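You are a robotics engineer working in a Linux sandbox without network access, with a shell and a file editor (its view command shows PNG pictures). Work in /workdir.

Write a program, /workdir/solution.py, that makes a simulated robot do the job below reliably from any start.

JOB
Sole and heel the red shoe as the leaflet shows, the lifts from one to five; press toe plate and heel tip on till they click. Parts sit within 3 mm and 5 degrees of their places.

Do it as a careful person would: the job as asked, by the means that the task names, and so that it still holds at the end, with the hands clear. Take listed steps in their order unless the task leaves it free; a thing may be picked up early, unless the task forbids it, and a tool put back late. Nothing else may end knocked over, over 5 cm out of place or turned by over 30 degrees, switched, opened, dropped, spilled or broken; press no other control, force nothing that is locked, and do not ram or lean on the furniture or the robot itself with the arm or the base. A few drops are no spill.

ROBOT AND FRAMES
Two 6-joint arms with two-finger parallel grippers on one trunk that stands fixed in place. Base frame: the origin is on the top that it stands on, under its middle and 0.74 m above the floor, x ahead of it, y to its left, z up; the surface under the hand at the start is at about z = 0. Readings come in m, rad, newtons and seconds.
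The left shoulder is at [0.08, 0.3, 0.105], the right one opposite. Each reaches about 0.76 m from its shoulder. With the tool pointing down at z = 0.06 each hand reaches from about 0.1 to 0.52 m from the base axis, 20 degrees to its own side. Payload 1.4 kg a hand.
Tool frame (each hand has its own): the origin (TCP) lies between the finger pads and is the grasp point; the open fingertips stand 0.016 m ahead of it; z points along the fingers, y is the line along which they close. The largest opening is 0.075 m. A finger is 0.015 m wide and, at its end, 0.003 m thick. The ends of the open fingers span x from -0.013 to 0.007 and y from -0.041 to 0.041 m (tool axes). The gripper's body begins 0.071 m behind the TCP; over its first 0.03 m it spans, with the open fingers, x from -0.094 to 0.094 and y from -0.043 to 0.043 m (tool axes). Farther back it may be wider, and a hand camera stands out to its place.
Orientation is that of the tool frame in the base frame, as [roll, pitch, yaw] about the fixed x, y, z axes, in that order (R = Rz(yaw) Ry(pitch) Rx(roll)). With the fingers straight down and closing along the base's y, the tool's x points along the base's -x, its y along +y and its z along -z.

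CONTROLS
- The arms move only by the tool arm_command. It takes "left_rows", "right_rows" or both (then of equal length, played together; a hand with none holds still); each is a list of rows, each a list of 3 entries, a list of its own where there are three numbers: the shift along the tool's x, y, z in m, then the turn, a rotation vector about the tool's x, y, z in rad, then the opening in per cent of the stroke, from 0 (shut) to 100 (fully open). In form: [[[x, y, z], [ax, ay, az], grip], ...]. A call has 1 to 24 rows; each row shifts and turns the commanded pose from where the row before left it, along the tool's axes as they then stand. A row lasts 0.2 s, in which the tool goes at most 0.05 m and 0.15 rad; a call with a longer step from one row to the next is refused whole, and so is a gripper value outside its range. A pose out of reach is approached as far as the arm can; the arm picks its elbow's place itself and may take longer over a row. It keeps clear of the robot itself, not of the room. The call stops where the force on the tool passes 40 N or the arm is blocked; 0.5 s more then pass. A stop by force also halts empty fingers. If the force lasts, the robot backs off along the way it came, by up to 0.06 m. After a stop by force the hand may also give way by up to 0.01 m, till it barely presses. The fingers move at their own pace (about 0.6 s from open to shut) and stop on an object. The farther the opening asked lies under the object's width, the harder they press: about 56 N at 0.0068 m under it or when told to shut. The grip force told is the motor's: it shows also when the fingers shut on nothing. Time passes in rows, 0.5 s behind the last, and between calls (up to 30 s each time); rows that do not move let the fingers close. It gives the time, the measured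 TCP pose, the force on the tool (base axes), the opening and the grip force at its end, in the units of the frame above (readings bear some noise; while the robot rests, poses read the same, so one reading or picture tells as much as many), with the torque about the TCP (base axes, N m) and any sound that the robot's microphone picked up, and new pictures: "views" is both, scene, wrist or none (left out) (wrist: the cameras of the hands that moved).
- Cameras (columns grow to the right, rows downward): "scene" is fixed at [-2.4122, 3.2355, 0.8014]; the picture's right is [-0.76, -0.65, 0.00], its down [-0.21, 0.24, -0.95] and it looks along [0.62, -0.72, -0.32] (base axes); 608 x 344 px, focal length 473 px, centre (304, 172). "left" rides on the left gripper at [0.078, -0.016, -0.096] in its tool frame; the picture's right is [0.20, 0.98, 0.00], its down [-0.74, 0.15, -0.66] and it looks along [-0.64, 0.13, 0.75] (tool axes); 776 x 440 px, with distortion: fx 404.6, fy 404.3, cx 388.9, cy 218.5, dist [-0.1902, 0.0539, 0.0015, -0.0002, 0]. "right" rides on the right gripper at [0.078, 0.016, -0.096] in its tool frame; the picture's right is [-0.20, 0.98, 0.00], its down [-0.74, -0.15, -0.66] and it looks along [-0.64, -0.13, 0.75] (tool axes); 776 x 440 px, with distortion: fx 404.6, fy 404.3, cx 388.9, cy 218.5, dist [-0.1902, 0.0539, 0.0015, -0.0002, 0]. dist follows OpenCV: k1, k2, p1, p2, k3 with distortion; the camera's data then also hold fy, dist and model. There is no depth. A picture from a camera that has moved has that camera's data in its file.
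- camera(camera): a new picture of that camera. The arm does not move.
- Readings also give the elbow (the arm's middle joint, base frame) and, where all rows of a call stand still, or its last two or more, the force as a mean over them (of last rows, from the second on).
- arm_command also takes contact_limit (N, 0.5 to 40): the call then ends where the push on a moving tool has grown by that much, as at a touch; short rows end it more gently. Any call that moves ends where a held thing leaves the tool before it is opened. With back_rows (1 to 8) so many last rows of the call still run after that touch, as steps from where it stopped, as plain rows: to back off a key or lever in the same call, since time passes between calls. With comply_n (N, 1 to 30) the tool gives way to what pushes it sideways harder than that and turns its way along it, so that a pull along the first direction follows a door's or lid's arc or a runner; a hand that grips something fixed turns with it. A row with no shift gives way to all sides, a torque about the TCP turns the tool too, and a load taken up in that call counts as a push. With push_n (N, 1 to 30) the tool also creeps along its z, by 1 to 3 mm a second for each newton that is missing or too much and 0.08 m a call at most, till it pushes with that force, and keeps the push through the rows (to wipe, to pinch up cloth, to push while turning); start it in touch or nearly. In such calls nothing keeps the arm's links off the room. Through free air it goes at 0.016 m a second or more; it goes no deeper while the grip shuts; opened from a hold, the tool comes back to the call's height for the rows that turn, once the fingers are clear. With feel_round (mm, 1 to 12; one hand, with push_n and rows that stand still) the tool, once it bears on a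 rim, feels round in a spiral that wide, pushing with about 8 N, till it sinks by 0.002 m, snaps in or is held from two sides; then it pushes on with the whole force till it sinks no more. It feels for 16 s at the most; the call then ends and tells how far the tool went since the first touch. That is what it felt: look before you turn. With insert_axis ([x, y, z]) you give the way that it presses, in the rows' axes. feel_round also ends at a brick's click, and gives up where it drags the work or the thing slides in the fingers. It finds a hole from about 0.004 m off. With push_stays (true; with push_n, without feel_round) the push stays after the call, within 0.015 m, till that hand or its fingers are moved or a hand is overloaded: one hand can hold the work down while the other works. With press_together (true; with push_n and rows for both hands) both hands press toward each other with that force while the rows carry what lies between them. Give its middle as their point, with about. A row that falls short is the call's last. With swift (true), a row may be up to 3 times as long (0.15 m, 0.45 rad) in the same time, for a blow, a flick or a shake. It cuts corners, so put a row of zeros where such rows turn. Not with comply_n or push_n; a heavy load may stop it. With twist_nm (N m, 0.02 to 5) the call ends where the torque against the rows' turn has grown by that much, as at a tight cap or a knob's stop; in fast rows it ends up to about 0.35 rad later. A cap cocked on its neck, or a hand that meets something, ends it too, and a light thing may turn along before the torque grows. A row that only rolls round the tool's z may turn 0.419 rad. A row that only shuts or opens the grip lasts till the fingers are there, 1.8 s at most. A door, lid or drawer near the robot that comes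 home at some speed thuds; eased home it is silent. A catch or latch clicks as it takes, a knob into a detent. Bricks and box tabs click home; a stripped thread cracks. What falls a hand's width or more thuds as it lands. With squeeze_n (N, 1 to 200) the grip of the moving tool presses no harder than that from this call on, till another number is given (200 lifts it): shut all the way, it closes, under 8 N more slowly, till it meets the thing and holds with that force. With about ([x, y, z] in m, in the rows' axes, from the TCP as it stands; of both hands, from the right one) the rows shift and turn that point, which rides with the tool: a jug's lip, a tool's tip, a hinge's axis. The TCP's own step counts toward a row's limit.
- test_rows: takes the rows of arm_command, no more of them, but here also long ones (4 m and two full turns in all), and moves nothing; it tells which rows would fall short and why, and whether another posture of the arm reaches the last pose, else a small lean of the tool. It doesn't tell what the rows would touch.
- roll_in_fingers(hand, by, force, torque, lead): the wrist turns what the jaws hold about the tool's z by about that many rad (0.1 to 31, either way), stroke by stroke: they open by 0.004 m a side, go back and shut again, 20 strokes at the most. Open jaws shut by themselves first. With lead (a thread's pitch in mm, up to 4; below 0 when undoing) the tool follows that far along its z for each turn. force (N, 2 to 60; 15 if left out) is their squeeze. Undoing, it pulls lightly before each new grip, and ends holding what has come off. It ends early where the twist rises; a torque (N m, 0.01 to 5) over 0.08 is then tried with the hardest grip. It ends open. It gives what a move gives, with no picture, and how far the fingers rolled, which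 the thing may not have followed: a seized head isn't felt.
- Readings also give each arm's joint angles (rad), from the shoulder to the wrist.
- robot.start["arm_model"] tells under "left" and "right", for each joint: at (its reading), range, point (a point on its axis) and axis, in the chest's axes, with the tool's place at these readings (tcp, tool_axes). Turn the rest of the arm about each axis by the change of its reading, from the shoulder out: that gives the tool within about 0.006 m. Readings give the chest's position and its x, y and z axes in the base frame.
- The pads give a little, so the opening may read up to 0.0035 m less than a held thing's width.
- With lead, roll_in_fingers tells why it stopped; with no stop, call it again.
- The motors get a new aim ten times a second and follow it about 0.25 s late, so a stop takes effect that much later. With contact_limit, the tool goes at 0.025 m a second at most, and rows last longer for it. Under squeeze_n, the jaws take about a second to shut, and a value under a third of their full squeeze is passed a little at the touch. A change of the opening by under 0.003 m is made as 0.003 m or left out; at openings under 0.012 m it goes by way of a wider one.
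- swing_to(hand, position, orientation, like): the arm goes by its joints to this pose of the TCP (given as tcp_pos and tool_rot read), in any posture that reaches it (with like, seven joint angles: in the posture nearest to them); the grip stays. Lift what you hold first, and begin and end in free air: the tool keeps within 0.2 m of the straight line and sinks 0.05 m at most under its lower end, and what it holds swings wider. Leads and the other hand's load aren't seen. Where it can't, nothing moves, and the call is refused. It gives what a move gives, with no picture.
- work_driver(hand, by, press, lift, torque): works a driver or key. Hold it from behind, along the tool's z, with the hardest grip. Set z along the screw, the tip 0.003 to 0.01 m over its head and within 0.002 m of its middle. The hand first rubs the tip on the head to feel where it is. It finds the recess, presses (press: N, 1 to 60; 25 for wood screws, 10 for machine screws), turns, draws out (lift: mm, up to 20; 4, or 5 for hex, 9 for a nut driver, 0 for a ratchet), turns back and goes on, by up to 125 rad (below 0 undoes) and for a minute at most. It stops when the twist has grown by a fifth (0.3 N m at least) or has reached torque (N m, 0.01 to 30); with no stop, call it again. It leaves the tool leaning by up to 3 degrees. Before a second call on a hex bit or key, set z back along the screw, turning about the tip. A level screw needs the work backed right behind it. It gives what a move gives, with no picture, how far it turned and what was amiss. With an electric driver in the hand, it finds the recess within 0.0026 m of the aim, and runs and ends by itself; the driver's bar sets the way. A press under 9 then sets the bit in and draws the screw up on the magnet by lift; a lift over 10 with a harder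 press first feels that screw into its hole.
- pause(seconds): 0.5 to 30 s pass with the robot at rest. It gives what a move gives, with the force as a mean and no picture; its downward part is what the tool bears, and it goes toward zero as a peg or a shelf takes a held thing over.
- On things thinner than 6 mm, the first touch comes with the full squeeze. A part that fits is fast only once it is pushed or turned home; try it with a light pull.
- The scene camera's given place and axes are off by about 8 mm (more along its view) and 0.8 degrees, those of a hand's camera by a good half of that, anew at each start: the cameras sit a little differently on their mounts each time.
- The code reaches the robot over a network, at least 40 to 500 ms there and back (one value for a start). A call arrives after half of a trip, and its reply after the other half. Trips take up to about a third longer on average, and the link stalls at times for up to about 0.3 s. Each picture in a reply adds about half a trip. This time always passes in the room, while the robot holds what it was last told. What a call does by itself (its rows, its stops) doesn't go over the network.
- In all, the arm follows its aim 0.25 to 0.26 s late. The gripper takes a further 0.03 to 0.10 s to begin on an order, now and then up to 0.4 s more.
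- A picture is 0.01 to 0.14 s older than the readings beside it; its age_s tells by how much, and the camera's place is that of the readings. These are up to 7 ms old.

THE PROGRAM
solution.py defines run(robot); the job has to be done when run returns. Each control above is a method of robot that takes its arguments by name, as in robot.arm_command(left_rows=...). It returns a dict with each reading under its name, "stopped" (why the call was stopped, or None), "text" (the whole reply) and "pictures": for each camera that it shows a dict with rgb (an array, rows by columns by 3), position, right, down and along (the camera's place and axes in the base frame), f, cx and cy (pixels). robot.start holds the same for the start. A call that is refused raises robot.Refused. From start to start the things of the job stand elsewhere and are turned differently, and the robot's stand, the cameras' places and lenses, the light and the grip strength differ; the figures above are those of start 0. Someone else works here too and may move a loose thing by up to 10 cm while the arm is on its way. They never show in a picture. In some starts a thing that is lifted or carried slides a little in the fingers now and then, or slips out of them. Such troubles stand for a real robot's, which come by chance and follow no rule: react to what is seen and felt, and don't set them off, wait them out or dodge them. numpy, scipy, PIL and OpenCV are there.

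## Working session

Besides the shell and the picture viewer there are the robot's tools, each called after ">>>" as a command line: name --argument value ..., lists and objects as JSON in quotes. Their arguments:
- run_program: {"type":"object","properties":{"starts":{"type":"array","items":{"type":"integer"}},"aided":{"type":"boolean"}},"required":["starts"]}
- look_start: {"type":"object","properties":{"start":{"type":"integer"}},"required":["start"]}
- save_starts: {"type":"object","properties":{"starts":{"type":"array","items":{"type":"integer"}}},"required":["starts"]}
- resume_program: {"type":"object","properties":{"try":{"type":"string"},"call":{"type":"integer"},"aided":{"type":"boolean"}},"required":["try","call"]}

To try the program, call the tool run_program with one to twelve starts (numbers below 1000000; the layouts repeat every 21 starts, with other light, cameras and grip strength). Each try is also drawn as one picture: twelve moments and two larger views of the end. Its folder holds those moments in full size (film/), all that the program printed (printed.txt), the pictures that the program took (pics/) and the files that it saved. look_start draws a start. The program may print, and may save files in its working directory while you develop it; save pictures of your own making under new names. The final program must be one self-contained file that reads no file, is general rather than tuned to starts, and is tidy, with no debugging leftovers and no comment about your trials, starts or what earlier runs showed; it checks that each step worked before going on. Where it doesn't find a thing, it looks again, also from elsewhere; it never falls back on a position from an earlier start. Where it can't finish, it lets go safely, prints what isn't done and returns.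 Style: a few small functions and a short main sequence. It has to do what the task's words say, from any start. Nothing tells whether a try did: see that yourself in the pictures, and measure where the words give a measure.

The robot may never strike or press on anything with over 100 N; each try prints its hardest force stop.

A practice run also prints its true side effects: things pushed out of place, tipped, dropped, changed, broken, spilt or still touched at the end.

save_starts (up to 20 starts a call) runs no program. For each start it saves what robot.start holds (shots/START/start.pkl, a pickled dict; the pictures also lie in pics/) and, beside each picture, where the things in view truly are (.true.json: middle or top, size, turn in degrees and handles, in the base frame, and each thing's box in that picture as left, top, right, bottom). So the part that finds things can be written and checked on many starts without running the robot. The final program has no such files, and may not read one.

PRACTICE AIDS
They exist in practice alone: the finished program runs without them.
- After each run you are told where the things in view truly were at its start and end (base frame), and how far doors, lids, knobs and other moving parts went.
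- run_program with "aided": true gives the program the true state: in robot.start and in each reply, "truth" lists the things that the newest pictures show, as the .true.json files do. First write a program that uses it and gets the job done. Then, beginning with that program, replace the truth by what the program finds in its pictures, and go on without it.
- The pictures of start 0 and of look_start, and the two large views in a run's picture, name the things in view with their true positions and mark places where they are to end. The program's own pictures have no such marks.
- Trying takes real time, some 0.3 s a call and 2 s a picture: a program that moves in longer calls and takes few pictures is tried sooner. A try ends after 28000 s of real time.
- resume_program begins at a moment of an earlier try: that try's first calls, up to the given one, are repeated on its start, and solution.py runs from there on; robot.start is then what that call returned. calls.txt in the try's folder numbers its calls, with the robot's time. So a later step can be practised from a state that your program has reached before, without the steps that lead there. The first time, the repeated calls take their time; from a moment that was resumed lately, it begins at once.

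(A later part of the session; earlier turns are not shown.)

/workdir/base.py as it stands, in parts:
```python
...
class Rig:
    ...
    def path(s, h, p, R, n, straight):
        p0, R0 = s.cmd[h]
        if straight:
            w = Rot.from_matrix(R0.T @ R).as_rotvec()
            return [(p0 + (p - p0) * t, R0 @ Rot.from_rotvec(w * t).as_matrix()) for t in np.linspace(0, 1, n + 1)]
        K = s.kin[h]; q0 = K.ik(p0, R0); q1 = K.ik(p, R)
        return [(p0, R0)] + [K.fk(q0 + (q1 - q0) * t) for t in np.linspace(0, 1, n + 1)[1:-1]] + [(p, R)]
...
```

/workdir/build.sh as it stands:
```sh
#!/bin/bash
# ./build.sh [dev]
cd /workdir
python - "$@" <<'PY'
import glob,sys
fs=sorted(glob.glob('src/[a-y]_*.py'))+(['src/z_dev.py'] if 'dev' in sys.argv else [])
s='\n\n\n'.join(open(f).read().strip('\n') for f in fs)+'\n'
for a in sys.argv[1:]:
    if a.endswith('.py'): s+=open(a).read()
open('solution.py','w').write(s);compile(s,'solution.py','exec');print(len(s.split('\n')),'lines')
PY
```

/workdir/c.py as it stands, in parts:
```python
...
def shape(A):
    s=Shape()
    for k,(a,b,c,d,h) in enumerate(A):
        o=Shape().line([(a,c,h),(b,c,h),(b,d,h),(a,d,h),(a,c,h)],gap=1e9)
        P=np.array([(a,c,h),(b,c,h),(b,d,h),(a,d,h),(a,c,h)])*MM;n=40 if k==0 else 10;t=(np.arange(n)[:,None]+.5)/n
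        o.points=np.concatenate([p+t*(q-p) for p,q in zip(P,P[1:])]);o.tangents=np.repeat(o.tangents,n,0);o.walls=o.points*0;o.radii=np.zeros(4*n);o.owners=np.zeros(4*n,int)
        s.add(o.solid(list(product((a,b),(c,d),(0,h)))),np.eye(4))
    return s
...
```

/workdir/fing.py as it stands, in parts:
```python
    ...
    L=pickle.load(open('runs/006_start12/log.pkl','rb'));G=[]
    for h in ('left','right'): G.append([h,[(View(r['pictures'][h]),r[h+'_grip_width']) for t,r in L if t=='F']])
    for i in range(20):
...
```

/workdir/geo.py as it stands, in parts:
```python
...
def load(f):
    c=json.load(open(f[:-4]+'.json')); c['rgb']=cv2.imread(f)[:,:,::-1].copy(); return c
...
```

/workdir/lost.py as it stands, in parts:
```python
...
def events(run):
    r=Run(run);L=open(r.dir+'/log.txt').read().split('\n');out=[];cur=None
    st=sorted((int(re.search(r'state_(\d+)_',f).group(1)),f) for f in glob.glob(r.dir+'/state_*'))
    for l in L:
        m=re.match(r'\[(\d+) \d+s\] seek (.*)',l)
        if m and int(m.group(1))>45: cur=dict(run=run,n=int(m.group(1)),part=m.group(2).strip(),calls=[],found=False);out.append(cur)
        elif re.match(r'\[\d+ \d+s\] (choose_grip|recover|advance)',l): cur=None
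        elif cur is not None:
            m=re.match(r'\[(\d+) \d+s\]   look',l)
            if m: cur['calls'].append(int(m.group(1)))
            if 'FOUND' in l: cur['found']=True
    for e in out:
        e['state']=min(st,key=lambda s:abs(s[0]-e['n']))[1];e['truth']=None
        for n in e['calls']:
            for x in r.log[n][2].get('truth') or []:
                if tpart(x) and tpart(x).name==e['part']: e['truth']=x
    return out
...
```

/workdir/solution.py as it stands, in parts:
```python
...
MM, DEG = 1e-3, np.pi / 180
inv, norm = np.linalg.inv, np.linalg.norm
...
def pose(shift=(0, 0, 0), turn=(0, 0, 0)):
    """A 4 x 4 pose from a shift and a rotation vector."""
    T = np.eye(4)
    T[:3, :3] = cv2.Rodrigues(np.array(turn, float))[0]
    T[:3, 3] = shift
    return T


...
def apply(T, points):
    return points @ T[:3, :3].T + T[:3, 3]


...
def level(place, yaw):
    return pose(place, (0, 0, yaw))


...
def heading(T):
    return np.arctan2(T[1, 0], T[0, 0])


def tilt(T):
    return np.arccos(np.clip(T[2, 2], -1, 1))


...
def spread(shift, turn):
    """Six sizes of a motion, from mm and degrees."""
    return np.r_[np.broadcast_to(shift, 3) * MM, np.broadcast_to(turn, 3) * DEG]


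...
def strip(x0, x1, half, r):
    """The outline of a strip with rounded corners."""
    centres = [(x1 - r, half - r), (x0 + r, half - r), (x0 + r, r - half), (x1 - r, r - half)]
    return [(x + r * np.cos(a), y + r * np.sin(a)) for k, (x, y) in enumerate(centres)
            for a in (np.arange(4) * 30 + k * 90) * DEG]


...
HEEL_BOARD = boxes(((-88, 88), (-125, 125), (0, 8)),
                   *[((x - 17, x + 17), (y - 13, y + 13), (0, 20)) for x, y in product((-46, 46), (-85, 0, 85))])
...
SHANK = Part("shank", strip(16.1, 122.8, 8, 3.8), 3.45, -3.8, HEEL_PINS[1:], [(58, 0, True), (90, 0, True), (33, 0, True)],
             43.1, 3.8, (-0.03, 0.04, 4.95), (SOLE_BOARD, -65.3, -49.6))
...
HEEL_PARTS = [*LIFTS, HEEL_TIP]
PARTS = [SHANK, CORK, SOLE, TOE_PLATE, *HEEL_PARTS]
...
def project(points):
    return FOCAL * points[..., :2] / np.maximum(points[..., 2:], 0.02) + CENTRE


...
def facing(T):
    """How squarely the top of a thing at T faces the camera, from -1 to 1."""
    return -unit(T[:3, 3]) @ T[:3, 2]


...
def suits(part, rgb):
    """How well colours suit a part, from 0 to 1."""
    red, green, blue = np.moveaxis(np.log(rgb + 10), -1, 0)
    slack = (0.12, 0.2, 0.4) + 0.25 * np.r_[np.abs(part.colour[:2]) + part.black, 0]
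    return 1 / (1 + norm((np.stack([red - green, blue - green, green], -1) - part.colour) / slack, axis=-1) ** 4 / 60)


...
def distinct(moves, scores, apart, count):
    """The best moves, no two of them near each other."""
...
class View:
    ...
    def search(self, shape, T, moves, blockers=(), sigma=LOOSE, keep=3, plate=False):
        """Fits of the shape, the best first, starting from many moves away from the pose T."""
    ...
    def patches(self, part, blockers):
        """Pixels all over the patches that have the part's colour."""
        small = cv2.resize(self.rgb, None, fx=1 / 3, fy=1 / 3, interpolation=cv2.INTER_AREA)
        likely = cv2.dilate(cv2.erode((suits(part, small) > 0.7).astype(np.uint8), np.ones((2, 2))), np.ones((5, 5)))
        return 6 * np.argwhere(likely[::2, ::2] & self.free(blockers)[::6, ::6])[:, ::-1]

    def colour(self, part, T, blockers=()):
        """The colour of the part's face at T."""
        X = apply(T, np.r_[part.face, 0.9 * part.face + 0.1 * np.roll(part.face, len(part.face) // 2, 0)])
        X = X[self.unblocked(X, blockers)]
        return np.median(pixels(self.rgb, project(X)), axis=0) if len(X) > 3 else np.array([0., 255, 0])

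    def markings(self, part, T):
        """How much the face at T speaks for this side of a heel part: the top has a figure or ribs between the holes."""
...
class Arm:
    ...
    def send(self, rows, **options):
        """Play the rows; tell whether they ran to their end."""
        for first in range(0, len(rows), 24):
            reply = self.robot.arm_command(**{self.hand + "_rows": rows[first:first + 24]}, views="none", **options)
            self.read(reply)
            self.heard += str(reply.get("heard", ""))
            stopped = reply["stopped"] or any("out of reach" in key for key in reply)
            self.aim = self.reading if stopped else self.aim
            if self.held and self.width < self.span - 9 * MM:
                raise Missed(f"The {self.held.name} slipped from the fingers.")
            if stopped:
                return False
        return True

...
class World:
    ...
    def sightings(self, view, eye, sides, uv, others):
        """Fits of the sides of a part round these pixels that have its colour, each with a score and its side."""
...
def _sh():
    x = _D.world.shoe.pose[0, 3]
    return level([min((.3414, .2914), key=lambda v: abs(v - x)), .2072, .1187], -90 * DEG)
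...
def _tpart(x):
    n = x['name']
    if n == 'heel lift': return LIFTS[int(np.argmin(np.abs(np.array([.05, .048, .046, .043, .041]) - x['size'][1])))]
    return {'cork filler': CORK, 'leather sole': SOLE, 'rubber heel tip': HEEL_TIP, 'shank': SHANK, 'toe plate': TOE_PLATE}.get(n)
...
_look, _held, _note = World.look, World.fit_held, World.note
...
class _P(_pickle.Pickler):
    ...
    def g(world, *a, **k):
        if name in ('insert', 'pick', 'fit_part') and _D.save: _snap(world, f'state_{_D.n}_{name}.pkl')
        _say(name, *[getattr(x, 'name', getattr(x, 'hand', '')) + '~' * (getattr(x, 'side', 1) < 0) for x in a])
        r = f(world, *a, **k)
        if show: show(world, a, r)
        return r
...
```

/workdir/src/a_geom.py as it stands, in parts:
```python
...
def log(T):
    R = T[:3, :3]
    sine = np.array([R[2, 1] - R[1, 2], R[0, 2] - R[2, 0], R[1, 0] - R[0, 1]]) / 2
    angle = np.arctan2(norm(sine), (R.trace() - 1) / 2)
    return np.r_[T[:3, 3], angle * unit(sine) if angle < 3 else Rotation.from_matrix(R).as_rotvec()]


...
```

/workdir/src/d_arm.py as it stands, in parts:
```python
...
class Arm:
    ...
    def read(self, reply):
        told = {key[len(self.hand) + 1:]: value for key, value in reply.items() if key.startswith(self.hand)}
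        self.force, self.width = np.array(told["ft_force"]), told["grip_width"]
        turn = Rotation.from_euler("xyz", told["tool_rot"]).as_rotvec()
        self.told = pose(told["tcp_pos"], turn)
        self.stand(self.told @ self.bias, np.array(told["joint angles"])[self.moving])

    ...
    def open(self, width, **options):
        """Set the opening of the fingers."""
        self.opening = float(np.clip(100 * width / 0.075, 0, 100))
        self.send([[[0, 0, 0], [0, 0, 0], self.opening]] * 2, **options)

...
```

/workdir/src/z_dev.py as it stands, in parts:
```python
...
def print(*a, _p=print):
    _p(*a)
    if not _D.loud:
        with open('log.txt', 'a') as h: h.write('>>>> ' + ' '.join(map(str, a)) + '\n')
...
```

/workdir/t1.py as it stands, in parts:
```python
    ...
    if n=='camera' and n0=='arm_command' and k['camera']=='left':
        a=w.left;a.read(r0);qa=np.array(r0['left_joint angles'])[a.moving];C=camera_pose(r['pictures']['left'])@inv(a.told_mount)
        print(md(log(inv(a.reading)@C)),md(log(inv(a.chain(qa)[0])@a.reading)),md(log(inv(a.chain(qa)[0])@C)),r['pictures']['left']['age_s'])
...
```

```bash
cd /workdir; cat src/c_vision.py
```

```text
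# ---------------------------------------------------------------- pictures

FOCAL, CENTRE, CANVAS = 404.6, np.array([480., 270.]), (960, 540)
LENS = np.array([[FOCAL, 0, CENTRE[0]], [0, FOCAL, CENTRE[1]], [0, 0, 1]])
LOOSE = spread(3, 3)
Fit = namedtuple("Fit", "pose support share info weakest")


def project(points):
    return FOCAL * points[..., :2] / np.maximum(points[..., 2:], 0.02) + CENTRE


def rates(T, points, normals):
    """By how many pixels the edge points of a shape at T move along their normals, for each small motion of it."""
    X = apply(T, points)
    pull = FOCAL / X[:, 2:] * np.c_[normals, -(normals * X[:, :2]).sum(1) / X[:, 2]] @ T[:3, :3]
    return np.c_[pull, np.cross(points, pull)]


def facing(T):
    """How squarely the top of a thing at T faces the camera, from -1 to 1."""
    return -unit(T[:3, 3]) @ T[:3, 2]


def pixels(image, uv):
    u, v = np.moveaxis(np.rint(uv).clip(0, np.array(CANVAS) - 1).astype(int), -1, 0)
    return image[v, u]


def suits(part, rgb):
    """How well colours suit a part, from 0 to 1."""
    red, green, blue = np.moveaxis(np.log(rgb + 10), -1, 0)
    slack = (0.12, 0.2, 0.4) + 0.25 * np.r_[np.abs(part.colour[:2]) + part.black, 0]
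    return 1 / (1 + norm((np.stack([red - green, blue - green, green], -1) - part.colour) / slack, axis=-1) ** 4 / 60)


def meet(eye, uv, height):
    """Where the rays of a camera through these pixels meet a level plane."""
    rays = np.c_[(uv - CENTRE) / FOCAL, np.ones(len(uv))] @ eye[:3, :3].T
    return eye[:3, 3] + rays * (height - eye[2, 3]) / np.minimum(rays[:, 2:], -0.01)


def distinct(moves, scores, apart, count):
    """The best moves, no two of them near each other."""
    moves, best = moves[np.argsort(-scores)[:20000]], []
    while len(moves) and len(best) < count:
        best.append(moves[0])
        moves = moves[(np.abs(moves - moves[0]) > apart).any(1)]
    return np.array(best)


def hidden(points, eye, planes, margin):
    """Which points the eye cannot see for a convex solid, given by its planes."""
    out = points @ planes[:, :3].T + planes[:, 3] - margin
    rate = (eye - points) @ planes[:, :3].T
    t = -out / np.where(np.abs(rate) < 1e-9, 1e-9, rate)
    enter = np.where(rate <= -1e-9, t, 0).max(1).clip(0)
    return enter < np.where(rate > -1e-9, t, 1).min(1).clip(None, 1)


class View:
    """An undistorted hand camera picture with its colour gradients. Poses are in the camera's frame."""

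    def __init__(self, picture):
        lens = np.array([[picture["f"], 0, picture["cx"]], [0, picture["fy"], picture["cy"]], [0, 0, 1]])
        maps = cv2.initUndistortRectifyMap(lens, np.array(picture["dist"], float), None, LENS, CANVAS, cv2.CV_32FC1)
        raw = picture["rgb"].astype(np.float32)
        self.rgb = cv2.remap(raw, *maps, cv2.INTER_CUBIC, borderMode=cv2.BORDER_REPLICATE).clip(0, 255)
        covered = cv2.remap(np.ones(raw.shape[:2], np.uint8), *maps, cv2.INTER_NEAREST)
        self.inside = cv2.erode(covered, np.ones((9, 9))) > 0
        smooth, light = cv2.GaussianBlur(self.rgb, (0, 0), 0.7), 32 * (cv2.GaussianBlur(self.rgb, (0, 0), 8) + 30)
        self.gx, self.gy = cv2.Scharr(smooth, -1, 1, 0) / light, cv2.Scharr(smooth, -1, 0, 1) / light
        self.blockers, self.maps = [], {}

    def unblocked(self, X, blockers):
        """Which points lie in the picture with nothing in front of them."""
        seen = pixels(self.inside, project(X)) & (X[:, 2] > 0.03)
        for shape, T in [*self.blockers, *blockers]:
            back = inv(T)
            for _, planes, _ in shape.solids:
                seen[seen] = ~hidden(apply(back, X[seen]), back[:3, 3], planes, 0.7 * MM)
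        return seen

    def edges(self, shape, T, blockers=()):
        """The shape's edge points in sight, and the normals of the edges in the picture."""
        eye = inv(T)[:3, 3]
        sight = unit(eye - shape.points)
        points = shape.points + shape.radii[:, None] * unit(np.cross(shape.tangents, sight))
        X = apply(T, points)
        seen = self.unblocked(X, blockers) & ((shape.walls * sight).sum(1) >= shape.slants)
        for owner, planes, _ in shape.solids:
            k = seen & (shape.owners != owner)
            seen[k] = ~hidden(points[k], eye, planes, 0.2 * MM)
        along = project(X + 1e-4 * shape.tangents @ T[:3, :3].T) - project(X)
        return points[seen], unit(along[seen] @ [[0, 1], [-1, 0]])

    def profile(self, uv, normals, reach):
        """At half-pixel steps along each normal: the strength of the nearest edge, its offset and its firmness."""
        steps = np.arange(-reach - 0.5, reach + 0.6, 0.5)
        grid = (uv[:, None] + steps[:, None] * normals[:, None]).astype(np.float32)
        gx, gy = (cv2.remap(g, grid, None, cv2.INTER_CUBIC) for g in (self.gx, self.gy))
        nx, ny = normals.T[:, :, None, None]
        power = norm(gx * nx + gy * ny, axis=2)
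        firm = (power - norm(gy * nx - gx * ny, axis=2)).clip(0)[:, 1:-1]
        a, b, c = power[:, :-2], power[:, 1:-1], power[:, 2:]
        peak = (b >= a) & (b > c) & (b > 0.3 * cv2.dilate(power, np.ones((1, 11)))[:, 1:-1])
        offsets = steps[1:-1] + (0.25 * (a - c) / np.minimum(a - 2 * b + c, -1e-9)).clip(-0.5, 0.5)
        return b, offsets, peak * firm ** 2 / (firm ** 2 + 0.03 ** 2)

    def measure(self, uv, normals, reach):
        """Offset and firmness of the best edge along each normal, nearer ones being preferred."""
        power, offsets, firm = self.profile(uv, normals, reach + 0.5)
        best = np.arange(len(uv)), (firm * power ** 0.3 * np.exp(-(offsets / reach) ** 2)).argmax(1)
        return offsets[best], firm[best]

    def refine(self, shape, T, sigma, blockers=(), prior=None, reaches=(2, 2)):
        """Pull the pose T onto the picture's edges, held softly to the prior pose."""
        prior, hold = T if prior is None else prior, np.diag(1 / sigma ** 2)
        for reach in reaches:
            points, normals = self.edges(shape, T, blockers)
            if len(points) < 15:
                return Fit(T, 0, 0, np.zeros((6, 6)), 0)
            uv = project(apply(T, points))
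            offsets, firm = self.measure(uv, normals, reach)
            target = (uv * normals).sum(1) + offsets
            for _ in range(3):
                miss, J = target - (project(apply(T, points)) * normals).sum(1), rates(T, points, normals)
                weight = 0.5 * firm / (1 + (miss / (0.3 * reach)) ** 2)
                info = J.T * weight @ J
                T = T @ exp(np.linalg.solve(info + hold, J.T @ (weight * miss) - hold @ log(inv(prior) @ T)))
        support = firm * np.exp(-(miss / 1.2) ** 2)
        flat = np.linalg.qr(J[:, [0, 1, 5]])[0]
        weakest = np.linalg.eigvalsh(flat.T * support @ flat)[0]
        return Fit(T, support.mean(), len(points) / min((shape.slants <= 0).sum(), 500), info, weakest)

    def lock(self, shape, T, doubt, blockers=()):
        """The likeliest pose of a shape that is expected at T with the covariance doubt."""
        rng, root = np.random.default_rng(0), np.linalg.cholesky(doubt)
        points, normals = self.edges(shape, T, blockers)
        if len(points) < 15:
            return T
        points, normals = points[::len(points) // 300 + 1], normals[::len(points) // 300 + 1]
        J = (rates(T, points, normals) @ root).astype(np.float32)
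        off = norm(J, axis=1).mean()
        if off > 7:
            return self.search(shape, T, rng.normal(size=(min(int(4 * off ** 2.5), 20000), 6)) @ root.T, blockers)[0].pose
        firm, moves = self.profile(project(apply(T, points)), normals, 25)[2], np.zeros((1, 6))
        for scatter, count in (1.3, 2500), (0.5, 30), (0.3, 30), (0.2, 30), (0.1, 30):
            moves = np.r_[moves, (moves[:, None] + scatter * rng.normal(size=(len(moves), count, 6))).reshape(-1, 6)]
            near = np.exp(-(np.subtract.outer(*[np.arange(101) / 2] * 2) / max(1.2, 0.3 * scatter * off)) ** 2)
            at = (2 * moves.astype(np.float32) @ J.T + 50.5).clip(0, 100).astype(np.int32)
            score = 60 * (firm @ near).clip(0, 1)[np.arange(len(J)), at].mean(1) - (moves ** 2).sum(1) / 2
            moves = moves[np.argsort(-score)[:30]]
        return T @ exp(root @ moves[0])

    def track(self, shape, T, doubt, blockers=()):
        """The fit, by this picture alone, of a shape that is expected at T with the covariance doubt."""
        return self.refine(shape, self.lock(shape, T, doubt, blockers), LOOSE, blockers)

    def check(self, shape, T, tight, wide, lead=0.08):
        """The fit of a shape that ought to be at T, and whether it plainly is elsewhere."""
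        near, far = (self.refine(shape, self.lock(shape, T, np.diag(sigma ** 2)), sigma, prior=T) for sigma in (tight, wide))
        points, normals = self.edges(shape, far.pose)
        apart = ((project(apply(far.pose, points)) - project(apply(near.pose, points))) * normals).sum(1)
        return (far, True) if far.support > near.support + lead and np.mean(apart ** 2) > 1 else (near, False)

    def response(self, blur):
        """For eight directions, how near each pixel is to an edge across that direction."""
        if not self.maps:
            self.maps[0] = []
            xx, xy, yy = ((a * b) @ np.ones(3, np.float32) for a, b in
                          [(self.gx, self.gx), (self.gx, self.gy), (self.gy, self.gy)])
            for angle in np.arange(8) * np.pi / 8:
                c, s = float(np.cos(angle)), float(np.sin(angle))
                across = (c * c * xx + 2 * c * s * xy + s * s * yy).clip(0)
                firm = (np.sqrt(across) - 1.5 * np.sqrt((xx + yy - across).clip(0))).clip(0)
                self.maps[0].append(cv2.blur(firm ** 2 / (firm ** 2 + 0.03 ** 2), (3, 3)) * self.inside)
        if blur not in self.maps:
            near = [cv2.GaussianBlur(cv2.dilate(firm, np.ones((blur, blur))), (0, 0), blur / 2) for firm in self.maps[0]]
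            clutter = cv2.blur(sum(near) / 8, (21, 21))
            self.maps[blur] = np.stack([firm - clutter for firm in near], -1)
        return self.maps[blur]

    def free(self, blockers):
        """Mask of the picture outside the blockers."""
        mask = self.inside.astype(np.uint8)
        for shape, T in [*self.blockers, *blockers]:
            for _, _, corners in shape.solids:
                outline = cv2.convexHull(project(apply(T, corners)).clip(-3000, 3000).astype(np.int32))
                cv2.fillConvexPoly(mask, outline, 0)
        return cv2.erode(mask, np.ones((7, 7))) > 0

    def scores(self, shape, T, moves, blur, free, plate, count=60):
        """How well the shape's outline lies on edges, for many moves away from the pose T. A plate must show its face."""
        if len(moves) > 4000:
            return np.concatenate([self.scores(shape, T, some, blur, free, plate, count) for some in np.array_split(moves, 4)])
        always = np.flatnonzero((shape.slants <= 0) & (shape.radii == 0))
        k = always[np.linspace(0, len(always) - 1, count).astype(int)]
        R, places = (T[:3, :3] @ Rotation.from_rotvec(moves[:, 3:]).as_matrix()).astype(np.float32), apply(T, moves[:, :3])
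        X, D = ((R.reshape(-1, 3) @ v[k].T.astype(np.float32)).reshape(-1, 3, count) for v in (shape.points, shape.tangents))
        X += places.astype(np.float32)[:, :, None]
        x, y = (X[:, i] / np.maximum(X[:, 2], 0.02) for i in (0, 1))
        way = np.rint(np.arctan2(D[:, 0] - x * D[:, 2], y * D[:, 2] - D[:, 1]) * (8 / np.pi)).astype(np.int32) & 7
        u, v = ((FOCAL * w + size / 2 + 0.5).clip(0, size - 1).astype(np.int32) for w, size in zip((x, y), CANVAS))
        at = v * CANVAS[0] + u
        seen = free.ravel()[at]
        score = (self.response(blur).ravel()[at * 8 + way] * seen).sum(1) / (0.6 * seen.sum(1) + 0.4 * count)
        return score * np.interp(-(unit(places) * R[:, :, 2]).sum(1), (0.25, 0.5, 1), (0, 0.8, 1)) if plate else score

    def search(self, shape, T, moves, blockers=(), sigma=LOOSE, keep=3, plate=False):
        """Fits of the shape, the best first, starting from many moves away from the pose T."""
        rng, free, scatter = np.random.default_rng(0), self.free(blockers), moves.std(0) + 1e-6
        centre, size = moves.mean(0), np.ptp(shape.points, axis=0).max()
        pixel = np.median(norm(apply(T, moves[:, :3]), axis=1)) / FOCAL * np.r_[1, 1, 1, [2 / size] * 3]
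        moves = distinct(moves, self.scores(shape, T, moves, 9, free, plate, 36), 14 * pixel, 20 * keep)
        for blur in (9, 5, 5, 3, 3):
            near = moves[:, None] + rng.normal(size=(len(moves), 30, 6)) * 0.6 * np.minimum(blur * pixel, scatter)
            near[:, 0] = moves
            score = self.scores(shape, T, near.reshape(-1, 6), blur, free, plate).reshape(len(moves), -1)
            moves, score = near[np.arange(len(moves)), score.argmax(1)], score.max(1)
        fits = [self.refine(shape, T @ exp(move), sigma, blockers, T @ exp(np.where(scatter > sigma, move, centre)),
                            (6, 4, 3, 2, 2))
                for move in distinct(moves, score, np.maximum(5 * pixel, scatter / 5), keep)]
        return sorted(fits, key=lambda fit: -fit.support * min(fit.share, 0.6))

    def patches(self, part, blockers):
        """Pixels all over the patches that have the part's colour."""
        small = cv2.resize(self.rgb, None, fx=1 / 3, fy=1 / 3, interpolation=cv2.INTER_AREA)
        likely = cv2.dilate(cv2.erode((suits(part, small) > 0.7).astype(np.uint8), np.ones((2, 2))), np.ones((5, 5)))
        return 6 * np.argwhere(likely[::2, ::2] & self.free(blockers)[::6, ::6])[:, ::-1]

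    def colour(self, part, T, blockers=()):
        """The colour of the part's face at T."""
        X = apply(T, np.r_[part.face, 0.9 * part.face + 0.1 * np.roll(part.face, len(part.face) // 2, 0)])
        X = X[self.unblocked(X, blockers)]
        return np.median(pixels(self.rgb, project(X)), axis=0) if len(X) > 3 else np.array([0., 255, 0])

    def markings(self, part, T):
        """How much the face at T speaks for this side of a heel part: the top has a figure or ribs between the holes."""
        if part.board is not HEEL_BOARD:
            return 0
        x, y = np.meshgrid(np.linspace(4.5, 19.5, 31), np.linspace(-7, 7, 29))
        X = apply(T, np.stack([x * MM - part.seat[0, 3], y * MM, np.full_like(x, part.thick)], -1))
        profile = np.log(cv2.remap(self.rgb, project(X).astype(np.float32), None, cv2.INTER_LINEAR).mean(2) + 5).mean(0)
        contrast = np.std(profile - np.polyval(np.polyfit(x[0], profile, 3), x[0]))
        return part.side * 0.2 * np.tanh(np.log(contrast / 0.06 + 1e-3))
```

```bash
cd /workdir; awk -F'[][ ]' '/^>>>>/ || $2>=128' runs/059_start114/log.txt | grep -av "choose_\|advance\|\] seek\|\] confirm" | sed 's/<<run_path.*/ok/; s/loc .*//; s/lift[0-9]:[0-9./]* //g; s/corkf:[0-9./]* //;s/toepl:[0-9./]* //;s/sole:[0-9./]* //' | cut -c1-150 | sed -n 3,40p; python - <<'P'
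import cv2,numpy as np,re
L=open('runs/059_start114/log.txt',errors='ignore').read().split('\n')
k=next(i for i,l in enumerate(L) if 'is not where' in l); 
ns=[int(re.match(r'\[(\d+)',l)[1]) for l in L[:k] if ' look ' in l][-2:]
print(ns)
ims=[cv2.imread(f'runs/059_start114/o{n:03d}.jpg') for n in ns]+[cv2.imread(f'runs/059_start112/o{n:03d}.jpg') for n in (56,58,60,64)]
cv2.imwrite('tmp/m.png',cv2.resize(np.vstack([np.hstack(ims[k:k+2]) for k in (0,2,4)]),None,fx=.8,fy=.8,interpolation=cv2.INTER_AREA))
P
```

```text
[130 244s]   look l shoe:0.71/0.6/0.8 shank:0.59/0.2/0.7 
[132 248s]   look l shoe:0.73/0.6/0.6 shank:0.66/0.5/0.8 
[132 248s]    confirm -> ok
[132 248s]   FOUND shank 1 [303.1 199.6   4.6 -39.   -6.3 170.1] truth [0.275, 0.201, 0.012] 14
[133 248s]   grip left tilt 15 [ 32.    0.   15.1   0.    0.  180. ] (np.float64(0.028), False) at [303.1 199.6   4.6 -39.   -6.3 170.1]
[133 248s] pick left shank  
[136 254s]   look l shank:0.56/0.2/0.8 
[138 256s]   look l  
>>>> The shank is not where it was.
[138 256s] recover
[143 264s]   look l shoe:0.71/0.6/0.6 
[145 279s]   look l shoe:0.73/0.6/0.4 shank:0.66/0.5/0.8 
[145 279s]    confirm -> ok
[146 279s]   look l shoe:0.73/0.6/0.4 shank:0.66/0.5/0.8 
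[148 298s]   look l shoe:0.68/0.6/0.5 
[150 302s]   look l 
[152 306s]   look l shoe:0.76/0.6/0.6 shank:0.63/0.5/0.8 
[152 306s]    confirm -> ok
[152 306s]   FOUND shank 1 [301.7 198.7   5.3 -37.9   2.9 171.3] truth [0.275, 0.201, 0.012] 14
[153 306s]   grip left tilt 5 [ 32.    0.   15.1   0.    0.  180. ] (np.float64(0.028), False) at [301.7 198.7   5.3 -37.9   2.9 171.3]
[153 306s] pick left shank  
[156 312s]   look l shank:0.55/0.5/0.9 
[158 314s]   look l shank:0.52/0.4/0.9 
[161 316s]   look l  
>>>> The shank is not where it was.
[161 316s] recover
[166 324s]   look l shoe:0.72/0.6/0.6 
[168 338s]   look l shoe:0.75/0.6/0.2 shank~:0.76/0.6/0.7 
[168 338s]    confirm -> ok
[169 338s]   look l shoe:0.75/0.6/0.2 shank~:0.77/0.6/0.7 
[171 355s]   look l shoe:0.68/0.6/0.2 
[173 360s]   look l shoe:0.65/0.5/0.4 
[175 363s]   look l shoe:0.73/0.6/0.3 shank~:0.59/0.2/0.8 
[177 365s]   look l shoe:0.75/0.6/0.3 shank~:0.75/0.6/0.8 
[177 365s]    confirm -> ok
[177 365s]   FOUND shank -1 [276.3 200.9   4.9   5.1 -28.9  -5.8] truth [0.275, 0.201, 0.012] 14
[178 365s]   grip left tilt 15 [  0.   0.   0.   0.   0. 180.] (np.float64(0.028), False) at [276.3 200.9   4.9   5.1 -28.9  -5.8]
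[178 365s] pick left shank~  
[136, 138]
```

View /workdir/tmp/m.png

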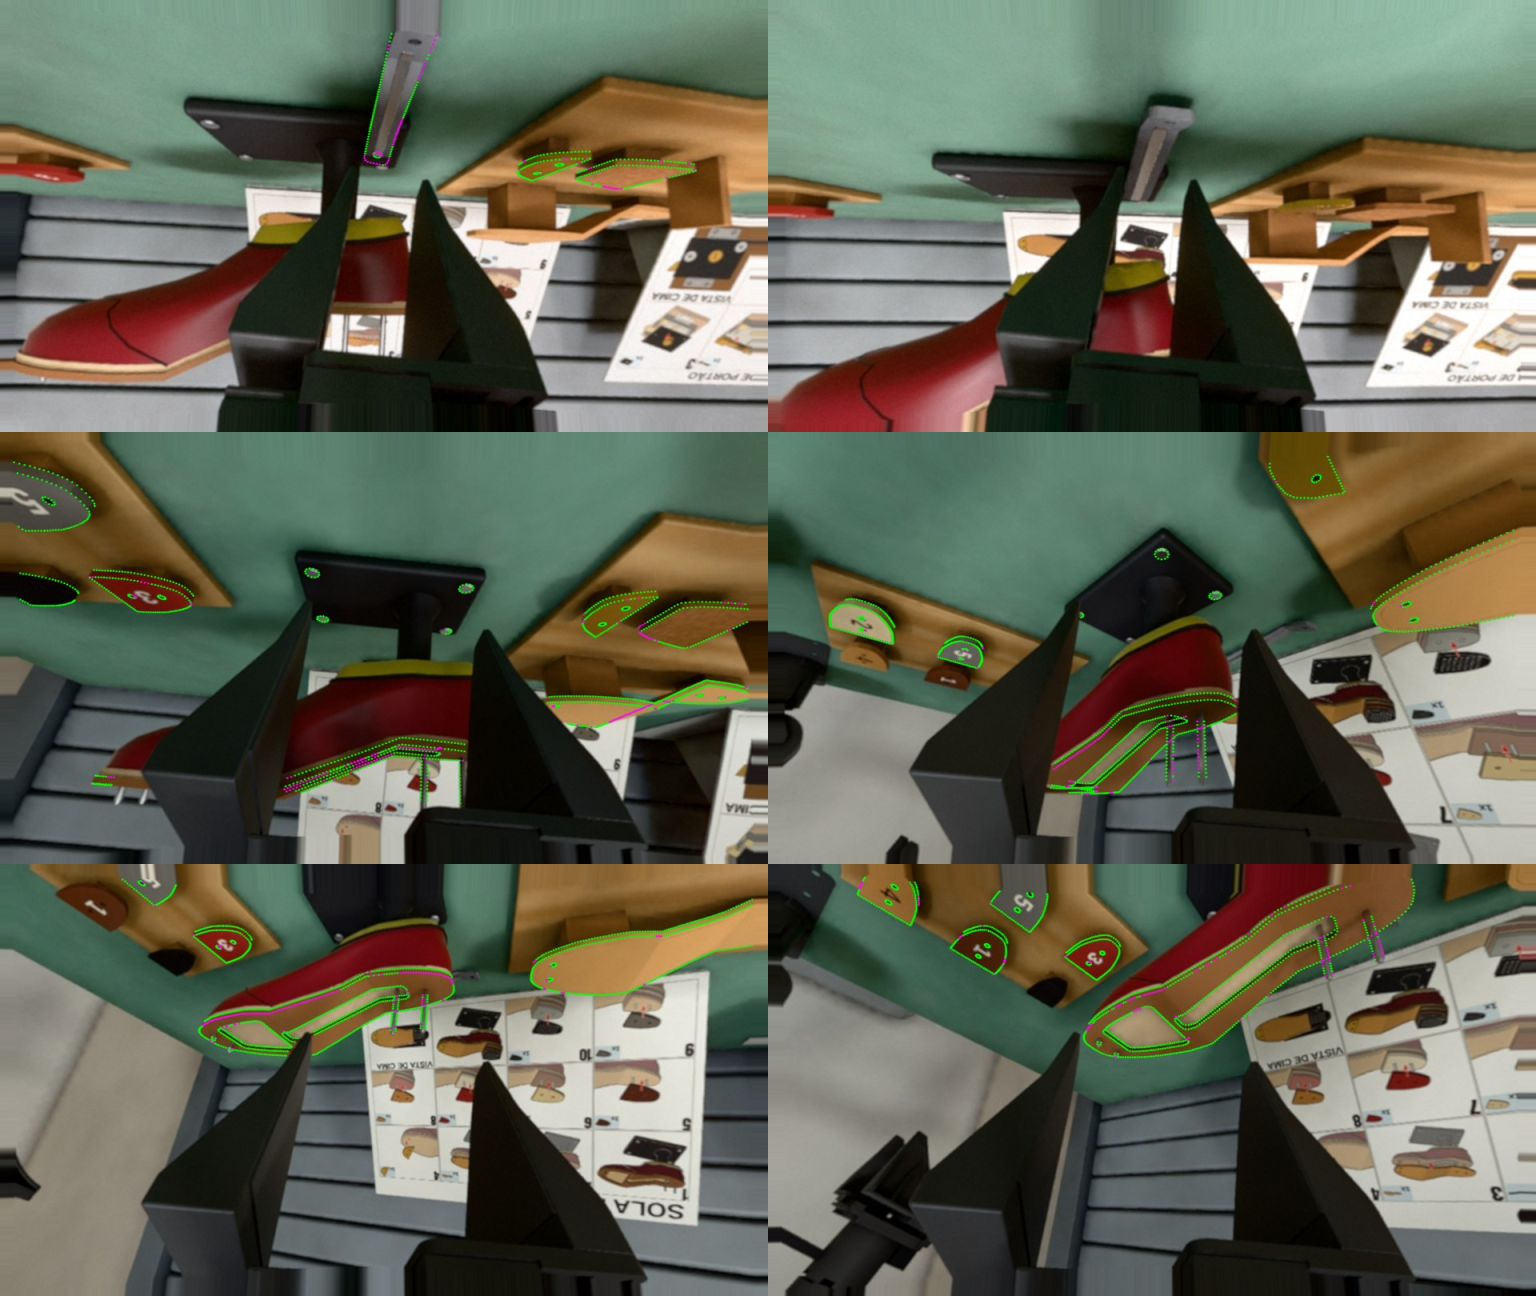

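```bash
cd /workdir; ls runs/059_start114/pics | sed -n '56,62p'; ls runs/059_start114 | grep -a "^state_" | head -12 | tr '\n' ' '; cat > tmp/t114.py <<'P'
import runpy,numpy as np,pickle,sys,glob,time
from PIL import Image
G=runpy.run_path('solution.py'); g=G['run'].__globals__; globals().update(G)
run='runs/059_start114'; L=pickle.load(open(run+'/log.pkl','rb'))
cams=[i for i,(n,kw,r) in enumerate(L) if n=='camera']
files=[f for f in sorted(glob.glob(run+'/pics/*.png'))+sorted(glob.glob(run+'/pics/*.jpg')) if '/000_' not in f]
print(len(cams),len(files),files[:2])
P
python tmp/t114.py
```

```text
068_left.png
070_left.json
070_left.png
074_left.json
074_left.png
076_left.json
076_left.png
state_111_insert.pkl state_133_pick.pkl state_153_pick.pkl state_178_pick.pkl state_198_pick.pkl state_218_pick.pkl state_240_pick.pkl state_262_pick.pkl state_282_pick.pkl state_307_pick.pkl state_330_pick.pkl state_357_pick.pkl 204 204 ['runs/059_start114/pics/002_left.png', 'runs/059_start114/pics/005_right.png']
```

```bash
cd /workdir; cat > tmp/t114.py <<'P'
import runpy,numpy as np,pickle,sys,glob,time
from PIL import Image
G=runpy.run_path('solution.py'); g=G['run'].__globals__; globals().update(G)
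run='runs/059_start114'; L=pickle.load(open(run+'/log.pkl','rb'))
cams=[i for i,(n,kw,r) in enumerate(L) if n=='camera']
files=[f for f in sorted(glob.glob(run+'/pics/*.png')) if '/000_' not in f]
class R:
    def camera(s,camera):
        p=dict(L[s.n][2]['pictures'][camera]); p['rgb']=np.array(Image.open(files[cams.index(s.n)]).convert('RGB')); return {'pictures':{camera:p}}
r=R(); w=G['_load'](r,open(run+'/state_133_pick.pkl','rb').read()); g['_D'].save=False
w.places.pop(SHANK); arm=w.left; arm.width=.075
for n in map(int,sys.argv[1:]):
    r.n=n; arm.q=np.array(L[n-1 if L[n-1][0]=='arm_command' else n-2][2]['left_joint angles'])[arm.moving]
    view,known=_look(w,arm); eye=arm.camera(); others=[(w.shoe.shape,inv(eye)@w.shoe.pose)]
    sides=[SHANK,SHANK.other]; t=time.time()
    found=w.sightings(view,eye,sides,view.patches(SHANK,[]),others)
    places=np.array([f.pose[:3,3] for *_,f in found])
    if len(found):
      for place in distinct(places,np.array([f.support+f.weakest for *_,f in found]),.025,2):
        near=place+.2*SHANK.radius*np.random.default_rng(0).normal(size=(400,3))
        found+=w.sightings(view,eye,sides,project(near),others)
    print('picture',n,round(time.time()-t))
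    for sc,side,f in sorted(found,key=lambda x:-x[0])[:8]:
        T=eye@f.pose; print(f'  {sc:.2f} side {side.side} {f.support:.2f}/{f.weakest:.2f}/{f.share:.1f}',(T[:3,3]*1e3).round(),'yaw',round(heading(T)/DEG),'tilt',round(tilt(T)/DEG))
    rng=np.random.default_rng(1); T0=level((.268,.2,.005),-4*DEG)@pose(turn=(0,14*DEG,0))
    for f in view.search(SHANK.shape,inv(eye)@T0,rng.normal(size=(20000,6))*spread((8,5,4),(12,5,4)),others)[:2]:
        T=eye@f.pose; print(f'  true-ish {f.support:.2f}/{f.weakest:.2f}/{f.share:.1f}',(T[:3,3]*1e3).round(),'yaw',round(heading(T)/DEG),'tilt',round(tilt(T)/DEG),'colour',suits(SHANK,view.colour(SHANK,f.pose,others)).round(2))
P
python tmp/t114.py 117 119 123 126 143 146 2>&1 | tail -70
```

```text
picture 117 12
  0.42 side 1 0.57/0.37/0.8 [304. 201.   1.] yaw 176 tilt 24
  0.42 side 1 0.56/0.38/0.8 [300. 202.   0.] yaw 178 tilt 18
  0.41 side 1 0.53/0.39/0.8 [302. 203.  -4.] yaw 179 tilt 19
  0.40 side 1 0.54/0.36/0.7 [295. 203.  -2.] yaw -179 tilt 11
  0.40 side 1 0.49/0.40/1.1 [299. 200.   7.] yaw 177 tilt 21
  0.39 side 1 0.55/0.33/1.2 [307. 153.  10.] yaw -59 tilt 107
  0.39 side 1 0.54/0.33/0.8 [288. 205.  -3.] yaw 176 tilt 21
  0.38 side 1 0.52/0.35/0.8 [285. 202.   1.] yaw -178 tilt 9
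  true-ish 0.73/0.59/0.8 [273. 204.  -1.] yaw -1 tilt 20 colour 1.0
  true-ish 0.67/0.55/0.9 [272. 204.  -2.] yaw -1 tilt 22 colour 1.0
picture 119 11
  0.46 side -1 0.66/0.36/1.0 [343. 204. 134.] yaw -25 tilt 28
  0.36 side 1 0.45/0.27/0.9 [297. 194.   2.] yaw 149 tilt 2
  0.33 side 1 0.45/0.22/0.9 [295. 197.   5.] yaw 149 tilt 2
  0.33 side 1 0.48/0.28/0.9 [279. 202.   2.] yaw 166 tilt 21
  0.33 side 1 0.49/0.27/0.9 [280. 201.   3.] yaw 171 tilt 32
  0.32 side 1 0.45/0.30/0.9 [303. 187.  -6.] yaw 164 tilt 21
  0.32 side 1 0.42/0.22/0.9 [293. 200.   8.] yaw 149 tilt 3
  0.31 side 1 0.44/0.28/0.9 [291. 200.   1.] yaw 171 tilt 19
  true-ish 0.41/0.22/0.9 [284. 200.  -9.] yaw 0 tilt 50 colour 0.99
  true-ish 0.39/0.19/1.1 [273. 207.   3.] yaw -9 tilt 51 colour 0.99
picture 123 13
  0.58 side 1 0.66/0.59/0.8 [304. 199.   3.] yaw 175 tilt 25
  0.56 side 1 0.65/0.56/0.8 [303. 199.   3.] yaw 175 tilt 25
  0.54 side 1 0.67/0.51/0.8 [304. 198.   2.] yaw 175 tilt 24
  0.53 side 1 0.66/0.49/0.8 [303. 198.   2.] yaw 176 tilt 24
  0.52 side 1 0.63/0.51/0.8 [301. 199.   4.] yaw 175 tilt 23
  0.51 side 1 0.64/0.48/0.8 [300. 199.   3.] yaw 174 tilt 21
  0.48 side 1 0.55/0.41/0.8 [279. 200.   3.] yaw 171 tilt 1
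  0.48 side -1 0.61/0.44/0.7 [276. 201.   4.] yaw -5 tilt 18
  true-ish 0.71/0.55/0.8 [270. 201.   0.] yaw -6 tilt 23 colour 1.0
  true-ish 0.67/0.47/0.8 [268. 201.   0.] yaw -6 tilt 25 colour 1.0
picture 126 12
  0.61 side -1 0.73/0.59/0.8 [278. 202.   5.] yaw -13 tilt 34
  0.53 side 1 0.64/0.52/0.8 [304. 200.   2.] yaw 175 tilt 26
  0.52 side 1 0.63/0.52/0.8 [305. 200.   1.] yaw 174 tilt 27
  0.52 side 1 0.65/0.50/0.8 [304. 200.   3.] yaw 173 tilt 27
  0.52 side 1 0.63/0.50/0.9 [301. 199.   6.] yaw 175 tilt 24
  0.51 side 1 0.63/0.49/0.8 [304. 200.   2.] yaw 175 tilt 26
  0.49 side 1 0.64/0.44/0.7 [304. 200.   1.] yaw 173 tilt 25
  0.47 side -1 0.61/0.44/0.7 [274. 201.   7.] yaw -6 tilt 18
  true-ish 0.72/0.51/0.8 [271. 202.   0.] yaw -3 tilt 22 colour 1.0
  true-ish 0.72/0.58/0.8 [270. 202.   2.] yaw -2 tilt 23 colour 1.0
picture 143 12
  0.57 side 1 0.72/0.42/1.0 [276. 202.   0.] yaw -8 tilt 2
  0.57 side 1 0.73/0.52/0.8 [270. 202.   1.] yaw -3 tilt 24
  0.51 side 1 0.65/0.47/0.8 [302. 200.   4.] yaw 173 tilt 26
  0.48 side 1 0.58/0.39/0.8 [291. 201.   1.] yaw -179 tilt 2
  0.48 side 1 0.62/0.45/0.9 [301. 200.   7.] yaw 173 tilt 24
  0.47 side 1 0.58/0.47/0.8 [296. 200.   0.] yaw -179 tilt 11
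  0.47 side 1 0.60/0.45/1.0 [299. 199.  10.] yaw 177 tilt 22
  0.47 side 1 0.57/0.37/0.8 [290. 201.   0.] yaw -179 tilt 1
  true-ish 0.74/0.56/0.8 [273. 203.  -4.] yaw -2 tilt 21 colour 1.0
  true-ish 0.66/0.47/0.8 [269. 203.   2.] yaw 0 tilt 28 colour 1.0
picture 146 12
  0.53 side 1 0.66/0.49/0.8 [302. 199.   4.] yaw 176 tilt 25
  0.52 side 1 0.67/0.48/0.8 [303. 200.   2.] yaw 175 tilt 27
  0.50 side 1 0.64/0.47/0.9 [300. 199.   8.] yaw 176 tilt 22
  0.50 side 1 0.65/0.45/0.8 [303. 200.   2.] yaw 172 tilt 28
  0.49 side -1 0.63/0.44/0.7 [273. 202.   6.] yaw -6 tilt 15
  0.49 side 1 0.65/0.43/0.8 [304. 200.   1.] yaw 171 tilt 29
  0.49 side 1 0.64/0.43/0.8 [305. 200.   1.] yaw 172 tilt 30
  0.48 side -1 0.63/0.44/0.7 [274. 202.   3.] yaw -5 tilt 14
  true-ish 0.78/0.57/1.0 [274. 202.   1.] yaw -4 tilt 13 colour 1.0
  true-ish 0.77/0.56/1.0 [274. 202.   0.] yaw -5 tilt 12 colour 1.0
```

```bash
cd /workdir; ./build.sh dev >/dev/null; cp solution.py tmp/sol_eval.py; cat > tmp/ev.py <<'P'
import runpy,numpy as np,pickle,sys,glob,time,re,os
from PIL import Image
G=runpy.run_path('tmp/sol_eval.py'); g=G['run'].__globals__; globals().update(G); g['_D'].save=False; g['_say']=lambda *a:0
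def twins(part,side,T):
    m=[apply(p.lying,p.shape.points).mean(0) for p in (side,part)]
    return [T@inv(side.lying)@level(m[0],yaw)@pose(-m[1])@part.lying for yaw in (0,np.pi)]
def rate(view,eye,side,T,moves,others):
    out=[]
    for fit in view.search(side.shape,inv(eye)@T,moves,others,plate=True):
        colour=view.colour(side,fit.pose,others)
        rivals=[suits(o,colour) for o in HEEL_PARTS if o.board is side.board]
        if fit.share>.7 and facing(fit.pose)>.35 and suits(side,colour)>=max([.6,*rivals]):
            out.append(((fit.support+fit.weakest)/2-.05*(tilt(eye@fit.pose)>5*DEG)+view.markings(side,fit.pose),side,fit))
    return out
near=np.random.default_rng(0).normal(size=(8000,6))*spread((8,5,4),(12,8,5))
def tw(view,eye,sides,three,others):
    _,seen,fit=three; T=eye@fit.pose
    return [x for side in sides for A in twins(side,seen,T) for x in rate(view,eye,side,A,near,others[int(T[2,3]>.1):])]
runs=sorted(glob.glob('runs/05[369]_start*'))[int(sys.argv[1])::2]
for run in runs:
    if not os.path.isdir(run+'/pics'): continue
    L=pickle.load(open(run+'/log.pkl','rb')); cams=[i for i,(n,kw,r) in enumerate(L) if n=='camera']
    files=sorted([f for f in glob.glob(run+'/pics/*.png') if '/000_' not in f],key=lambda f:int(f.split('/')[-1].split('_')[0]))
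    if len(files)!=len(cams): print(run,'mismatch'); continue
    states=sorted((int(f.split('_')[-2]),f) for f in glob.glob(run+'/state_*_pick.pkl')+glob.glob(run+'/state_*_insert.pkl'))
    class R:
        def camera(s,camera):
            p=dict(L[s.n][2]['pictures'][camera]); p['rgb']=np.array(Image.open(files[cams.index(s.n)]).convert('RGB')); return {'pictures':{camera:p}}
    part=None; count={}
    for l in open(run+'/log.txt',errors='ignore'):
        m=re.match(r'\[(\d+) \d+s\] seek (.*)',l)
        if m: part=next(p for p in PARTS if p.name==m[2].strip()) if int(m[1])>states[0][0] else None
        if 'FOUND' in l: part=None
        m=re.match(r'\[(\d+) \d+s\]   look (.)',l)
        if not(m and part): continue
        n=int(m[1]); hand='left' if m[2]=='l' else 'right'
        if L[n-1][0]!='arm_command': continue
        x=[x for x in L[n][2].get('truth') or [] if _tpart(x) is part]
        if not x: continue
        x=x[0]; key=(part.name,tuple(np.round(x['centre'],2))); count[key]=count.get(key,0)+1; count[part.name]=count.get(part.name,0)+1
        if count[key]>3 or count[part.name]>8: continue
        r=R(); r.n=n; w=G['_load'](r,open([f for k,f in states if k<n][-1],'rb').read())
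        w.places.pop(part,None); w.places.pop(part.other,None); w.last[part.name]=np.zeros(3)
        for a in w.arms: a.held=None
        arm=getattr(w,hand); arm.width=L[n-1][2][hand+'_grip_width']; arm.q=np.array(L[n-1][2][hand+'_joint angles'])[arm.moving]
        view,known=_look(w,arm); eye=arm.camera(); others=[(w.shoe.shape,inv(eye)@w.shoe.pose)]
        others+=[(o.shape,known[k].pose) for o,k in w.places.items() if k in known and known[k].support>.65 and o.board is part.board is HEEL_BOARD]
        sides=[part,part.other]; t=[time.process_time()]
        one=w.sightings(view,eye,sides,view.patches(part,others[1:]),others); two=[]; b=[]; c=[]; t.append(time.process_time())
        if one:
            places=np.array([f.pose[:3,3] for *_,f in one]); best=distinct(places,np.array([f.support+f.weakest for *_,f in one]),.025,2)
            for place in best: two+=w.sightings(view,eye,sides,project(place+.2*part.radius*np.random.default_rng(0).normal(size=(400,3))),others)
            t.append(time.process_time())
            b=tw(view,eye,sides,max(one+two,key=lambda y:y[0]),others); t.append(time.process_time())
            for place in best: c+=tw(view,eye,sides,next(y for y in one if np.allclose(y[2].pose[:3,3],place)),others)
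        g['_D'].world=w; fix=_sh()@inv(w.shoe.pose); res=[]
        for found in one+two,one+two+b,one+c:
            ok=[y for y in found if y[2].support>.62 and y[2].weakest>.45]
            if not ok: res.append('none'); continue
            sc,side,f=max(ok,key=lambda y:y[0]); T=fix@eye@f.pose; P=apply(T,side.shape.points); d=norm((P.min(0)+P.max(0))/2-x['centre'])
            up_=T[2,2]*side.side; tl=np.degrees(np.arccos(up_)); dy=abs((heading(T)/DEG-x['yaw']+180)%360-180)
            good=d<.012 and abs(tl-(x.get('tilt') or 0))<30 and (dy<25 or side.side<0 or tl>60)
            res.append(f"{'GOOD' if good else 'bad'}:{sc:.2f}:{d*1e3:.0f}:{abs(tl-(x.get('tilt') or 0)):.0f}")
        print(run[5:],n,part.name.replace(' ',''),x.get('tilt'),*res,np.diff(t).round(),flush=True)
P
export OMP_NUM_THREADS=1 OPENBLAS_NUM_THREADS=1; (python tmp/ev.py 0 > tmp/ev0.txt 2>&1 & python tmp/ev.py 1 > tmp/ev1.txt 2>&1; wait); wc -l tmp/ev?.txt
```

```text
  5 tmp/ev0.txt
  5 tmp/ev1.txt
 10 total
```

```bash
cd /workdir; cat tmp/ev0.txt | cut -c1-200; ls runs/056_start105/pics | tail -3; ls runs/053_start96/pics | head -3; ls runs/053_start96 | grep -ac "^state_"
```

```text
Traceback (most recent call last):
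  File "/workdir/tmp/ev.py", line 64, in <module>
    print(run[5:],n,part.name.replace(' ',''),x.get('tilt'),*res,np.diff(t).round(),flush=True)
    ~~~~~^^^^^^^^^^^^^^^^^^^^^^^^^^^^^^^^^^^^^^^^^^^^^^^^^^^^^^^^^^^^^^^^^^^^^^^^^^^^^^^^^^^^^^
TypeError: print() got an unexpected keyword argument 'flush'
962_left.png
963_left.json
963_left.png
50ls: cannot access 'runs/053_start96/pics': No such file or directory
```

```bash
cd /workdir; sed -i 's/^def twins/import builtins; print=builtins.print\ndef twins/' tmp/ev.py; export OMP_NUM_THREADS=1 OPENBLAS_NUM_THREADS=1; (python tmp/ev.py 0 > tmp/ev0.txt 2>&1 & python tmp/ev.py 1 > tmp/ev1.txt 2>&1; wait); wc -l tmp/ev?.txt
```

```text
Still running in the background as job /tmp/bash_jobs.1000/9c2a37650346 (pid 4930).
```

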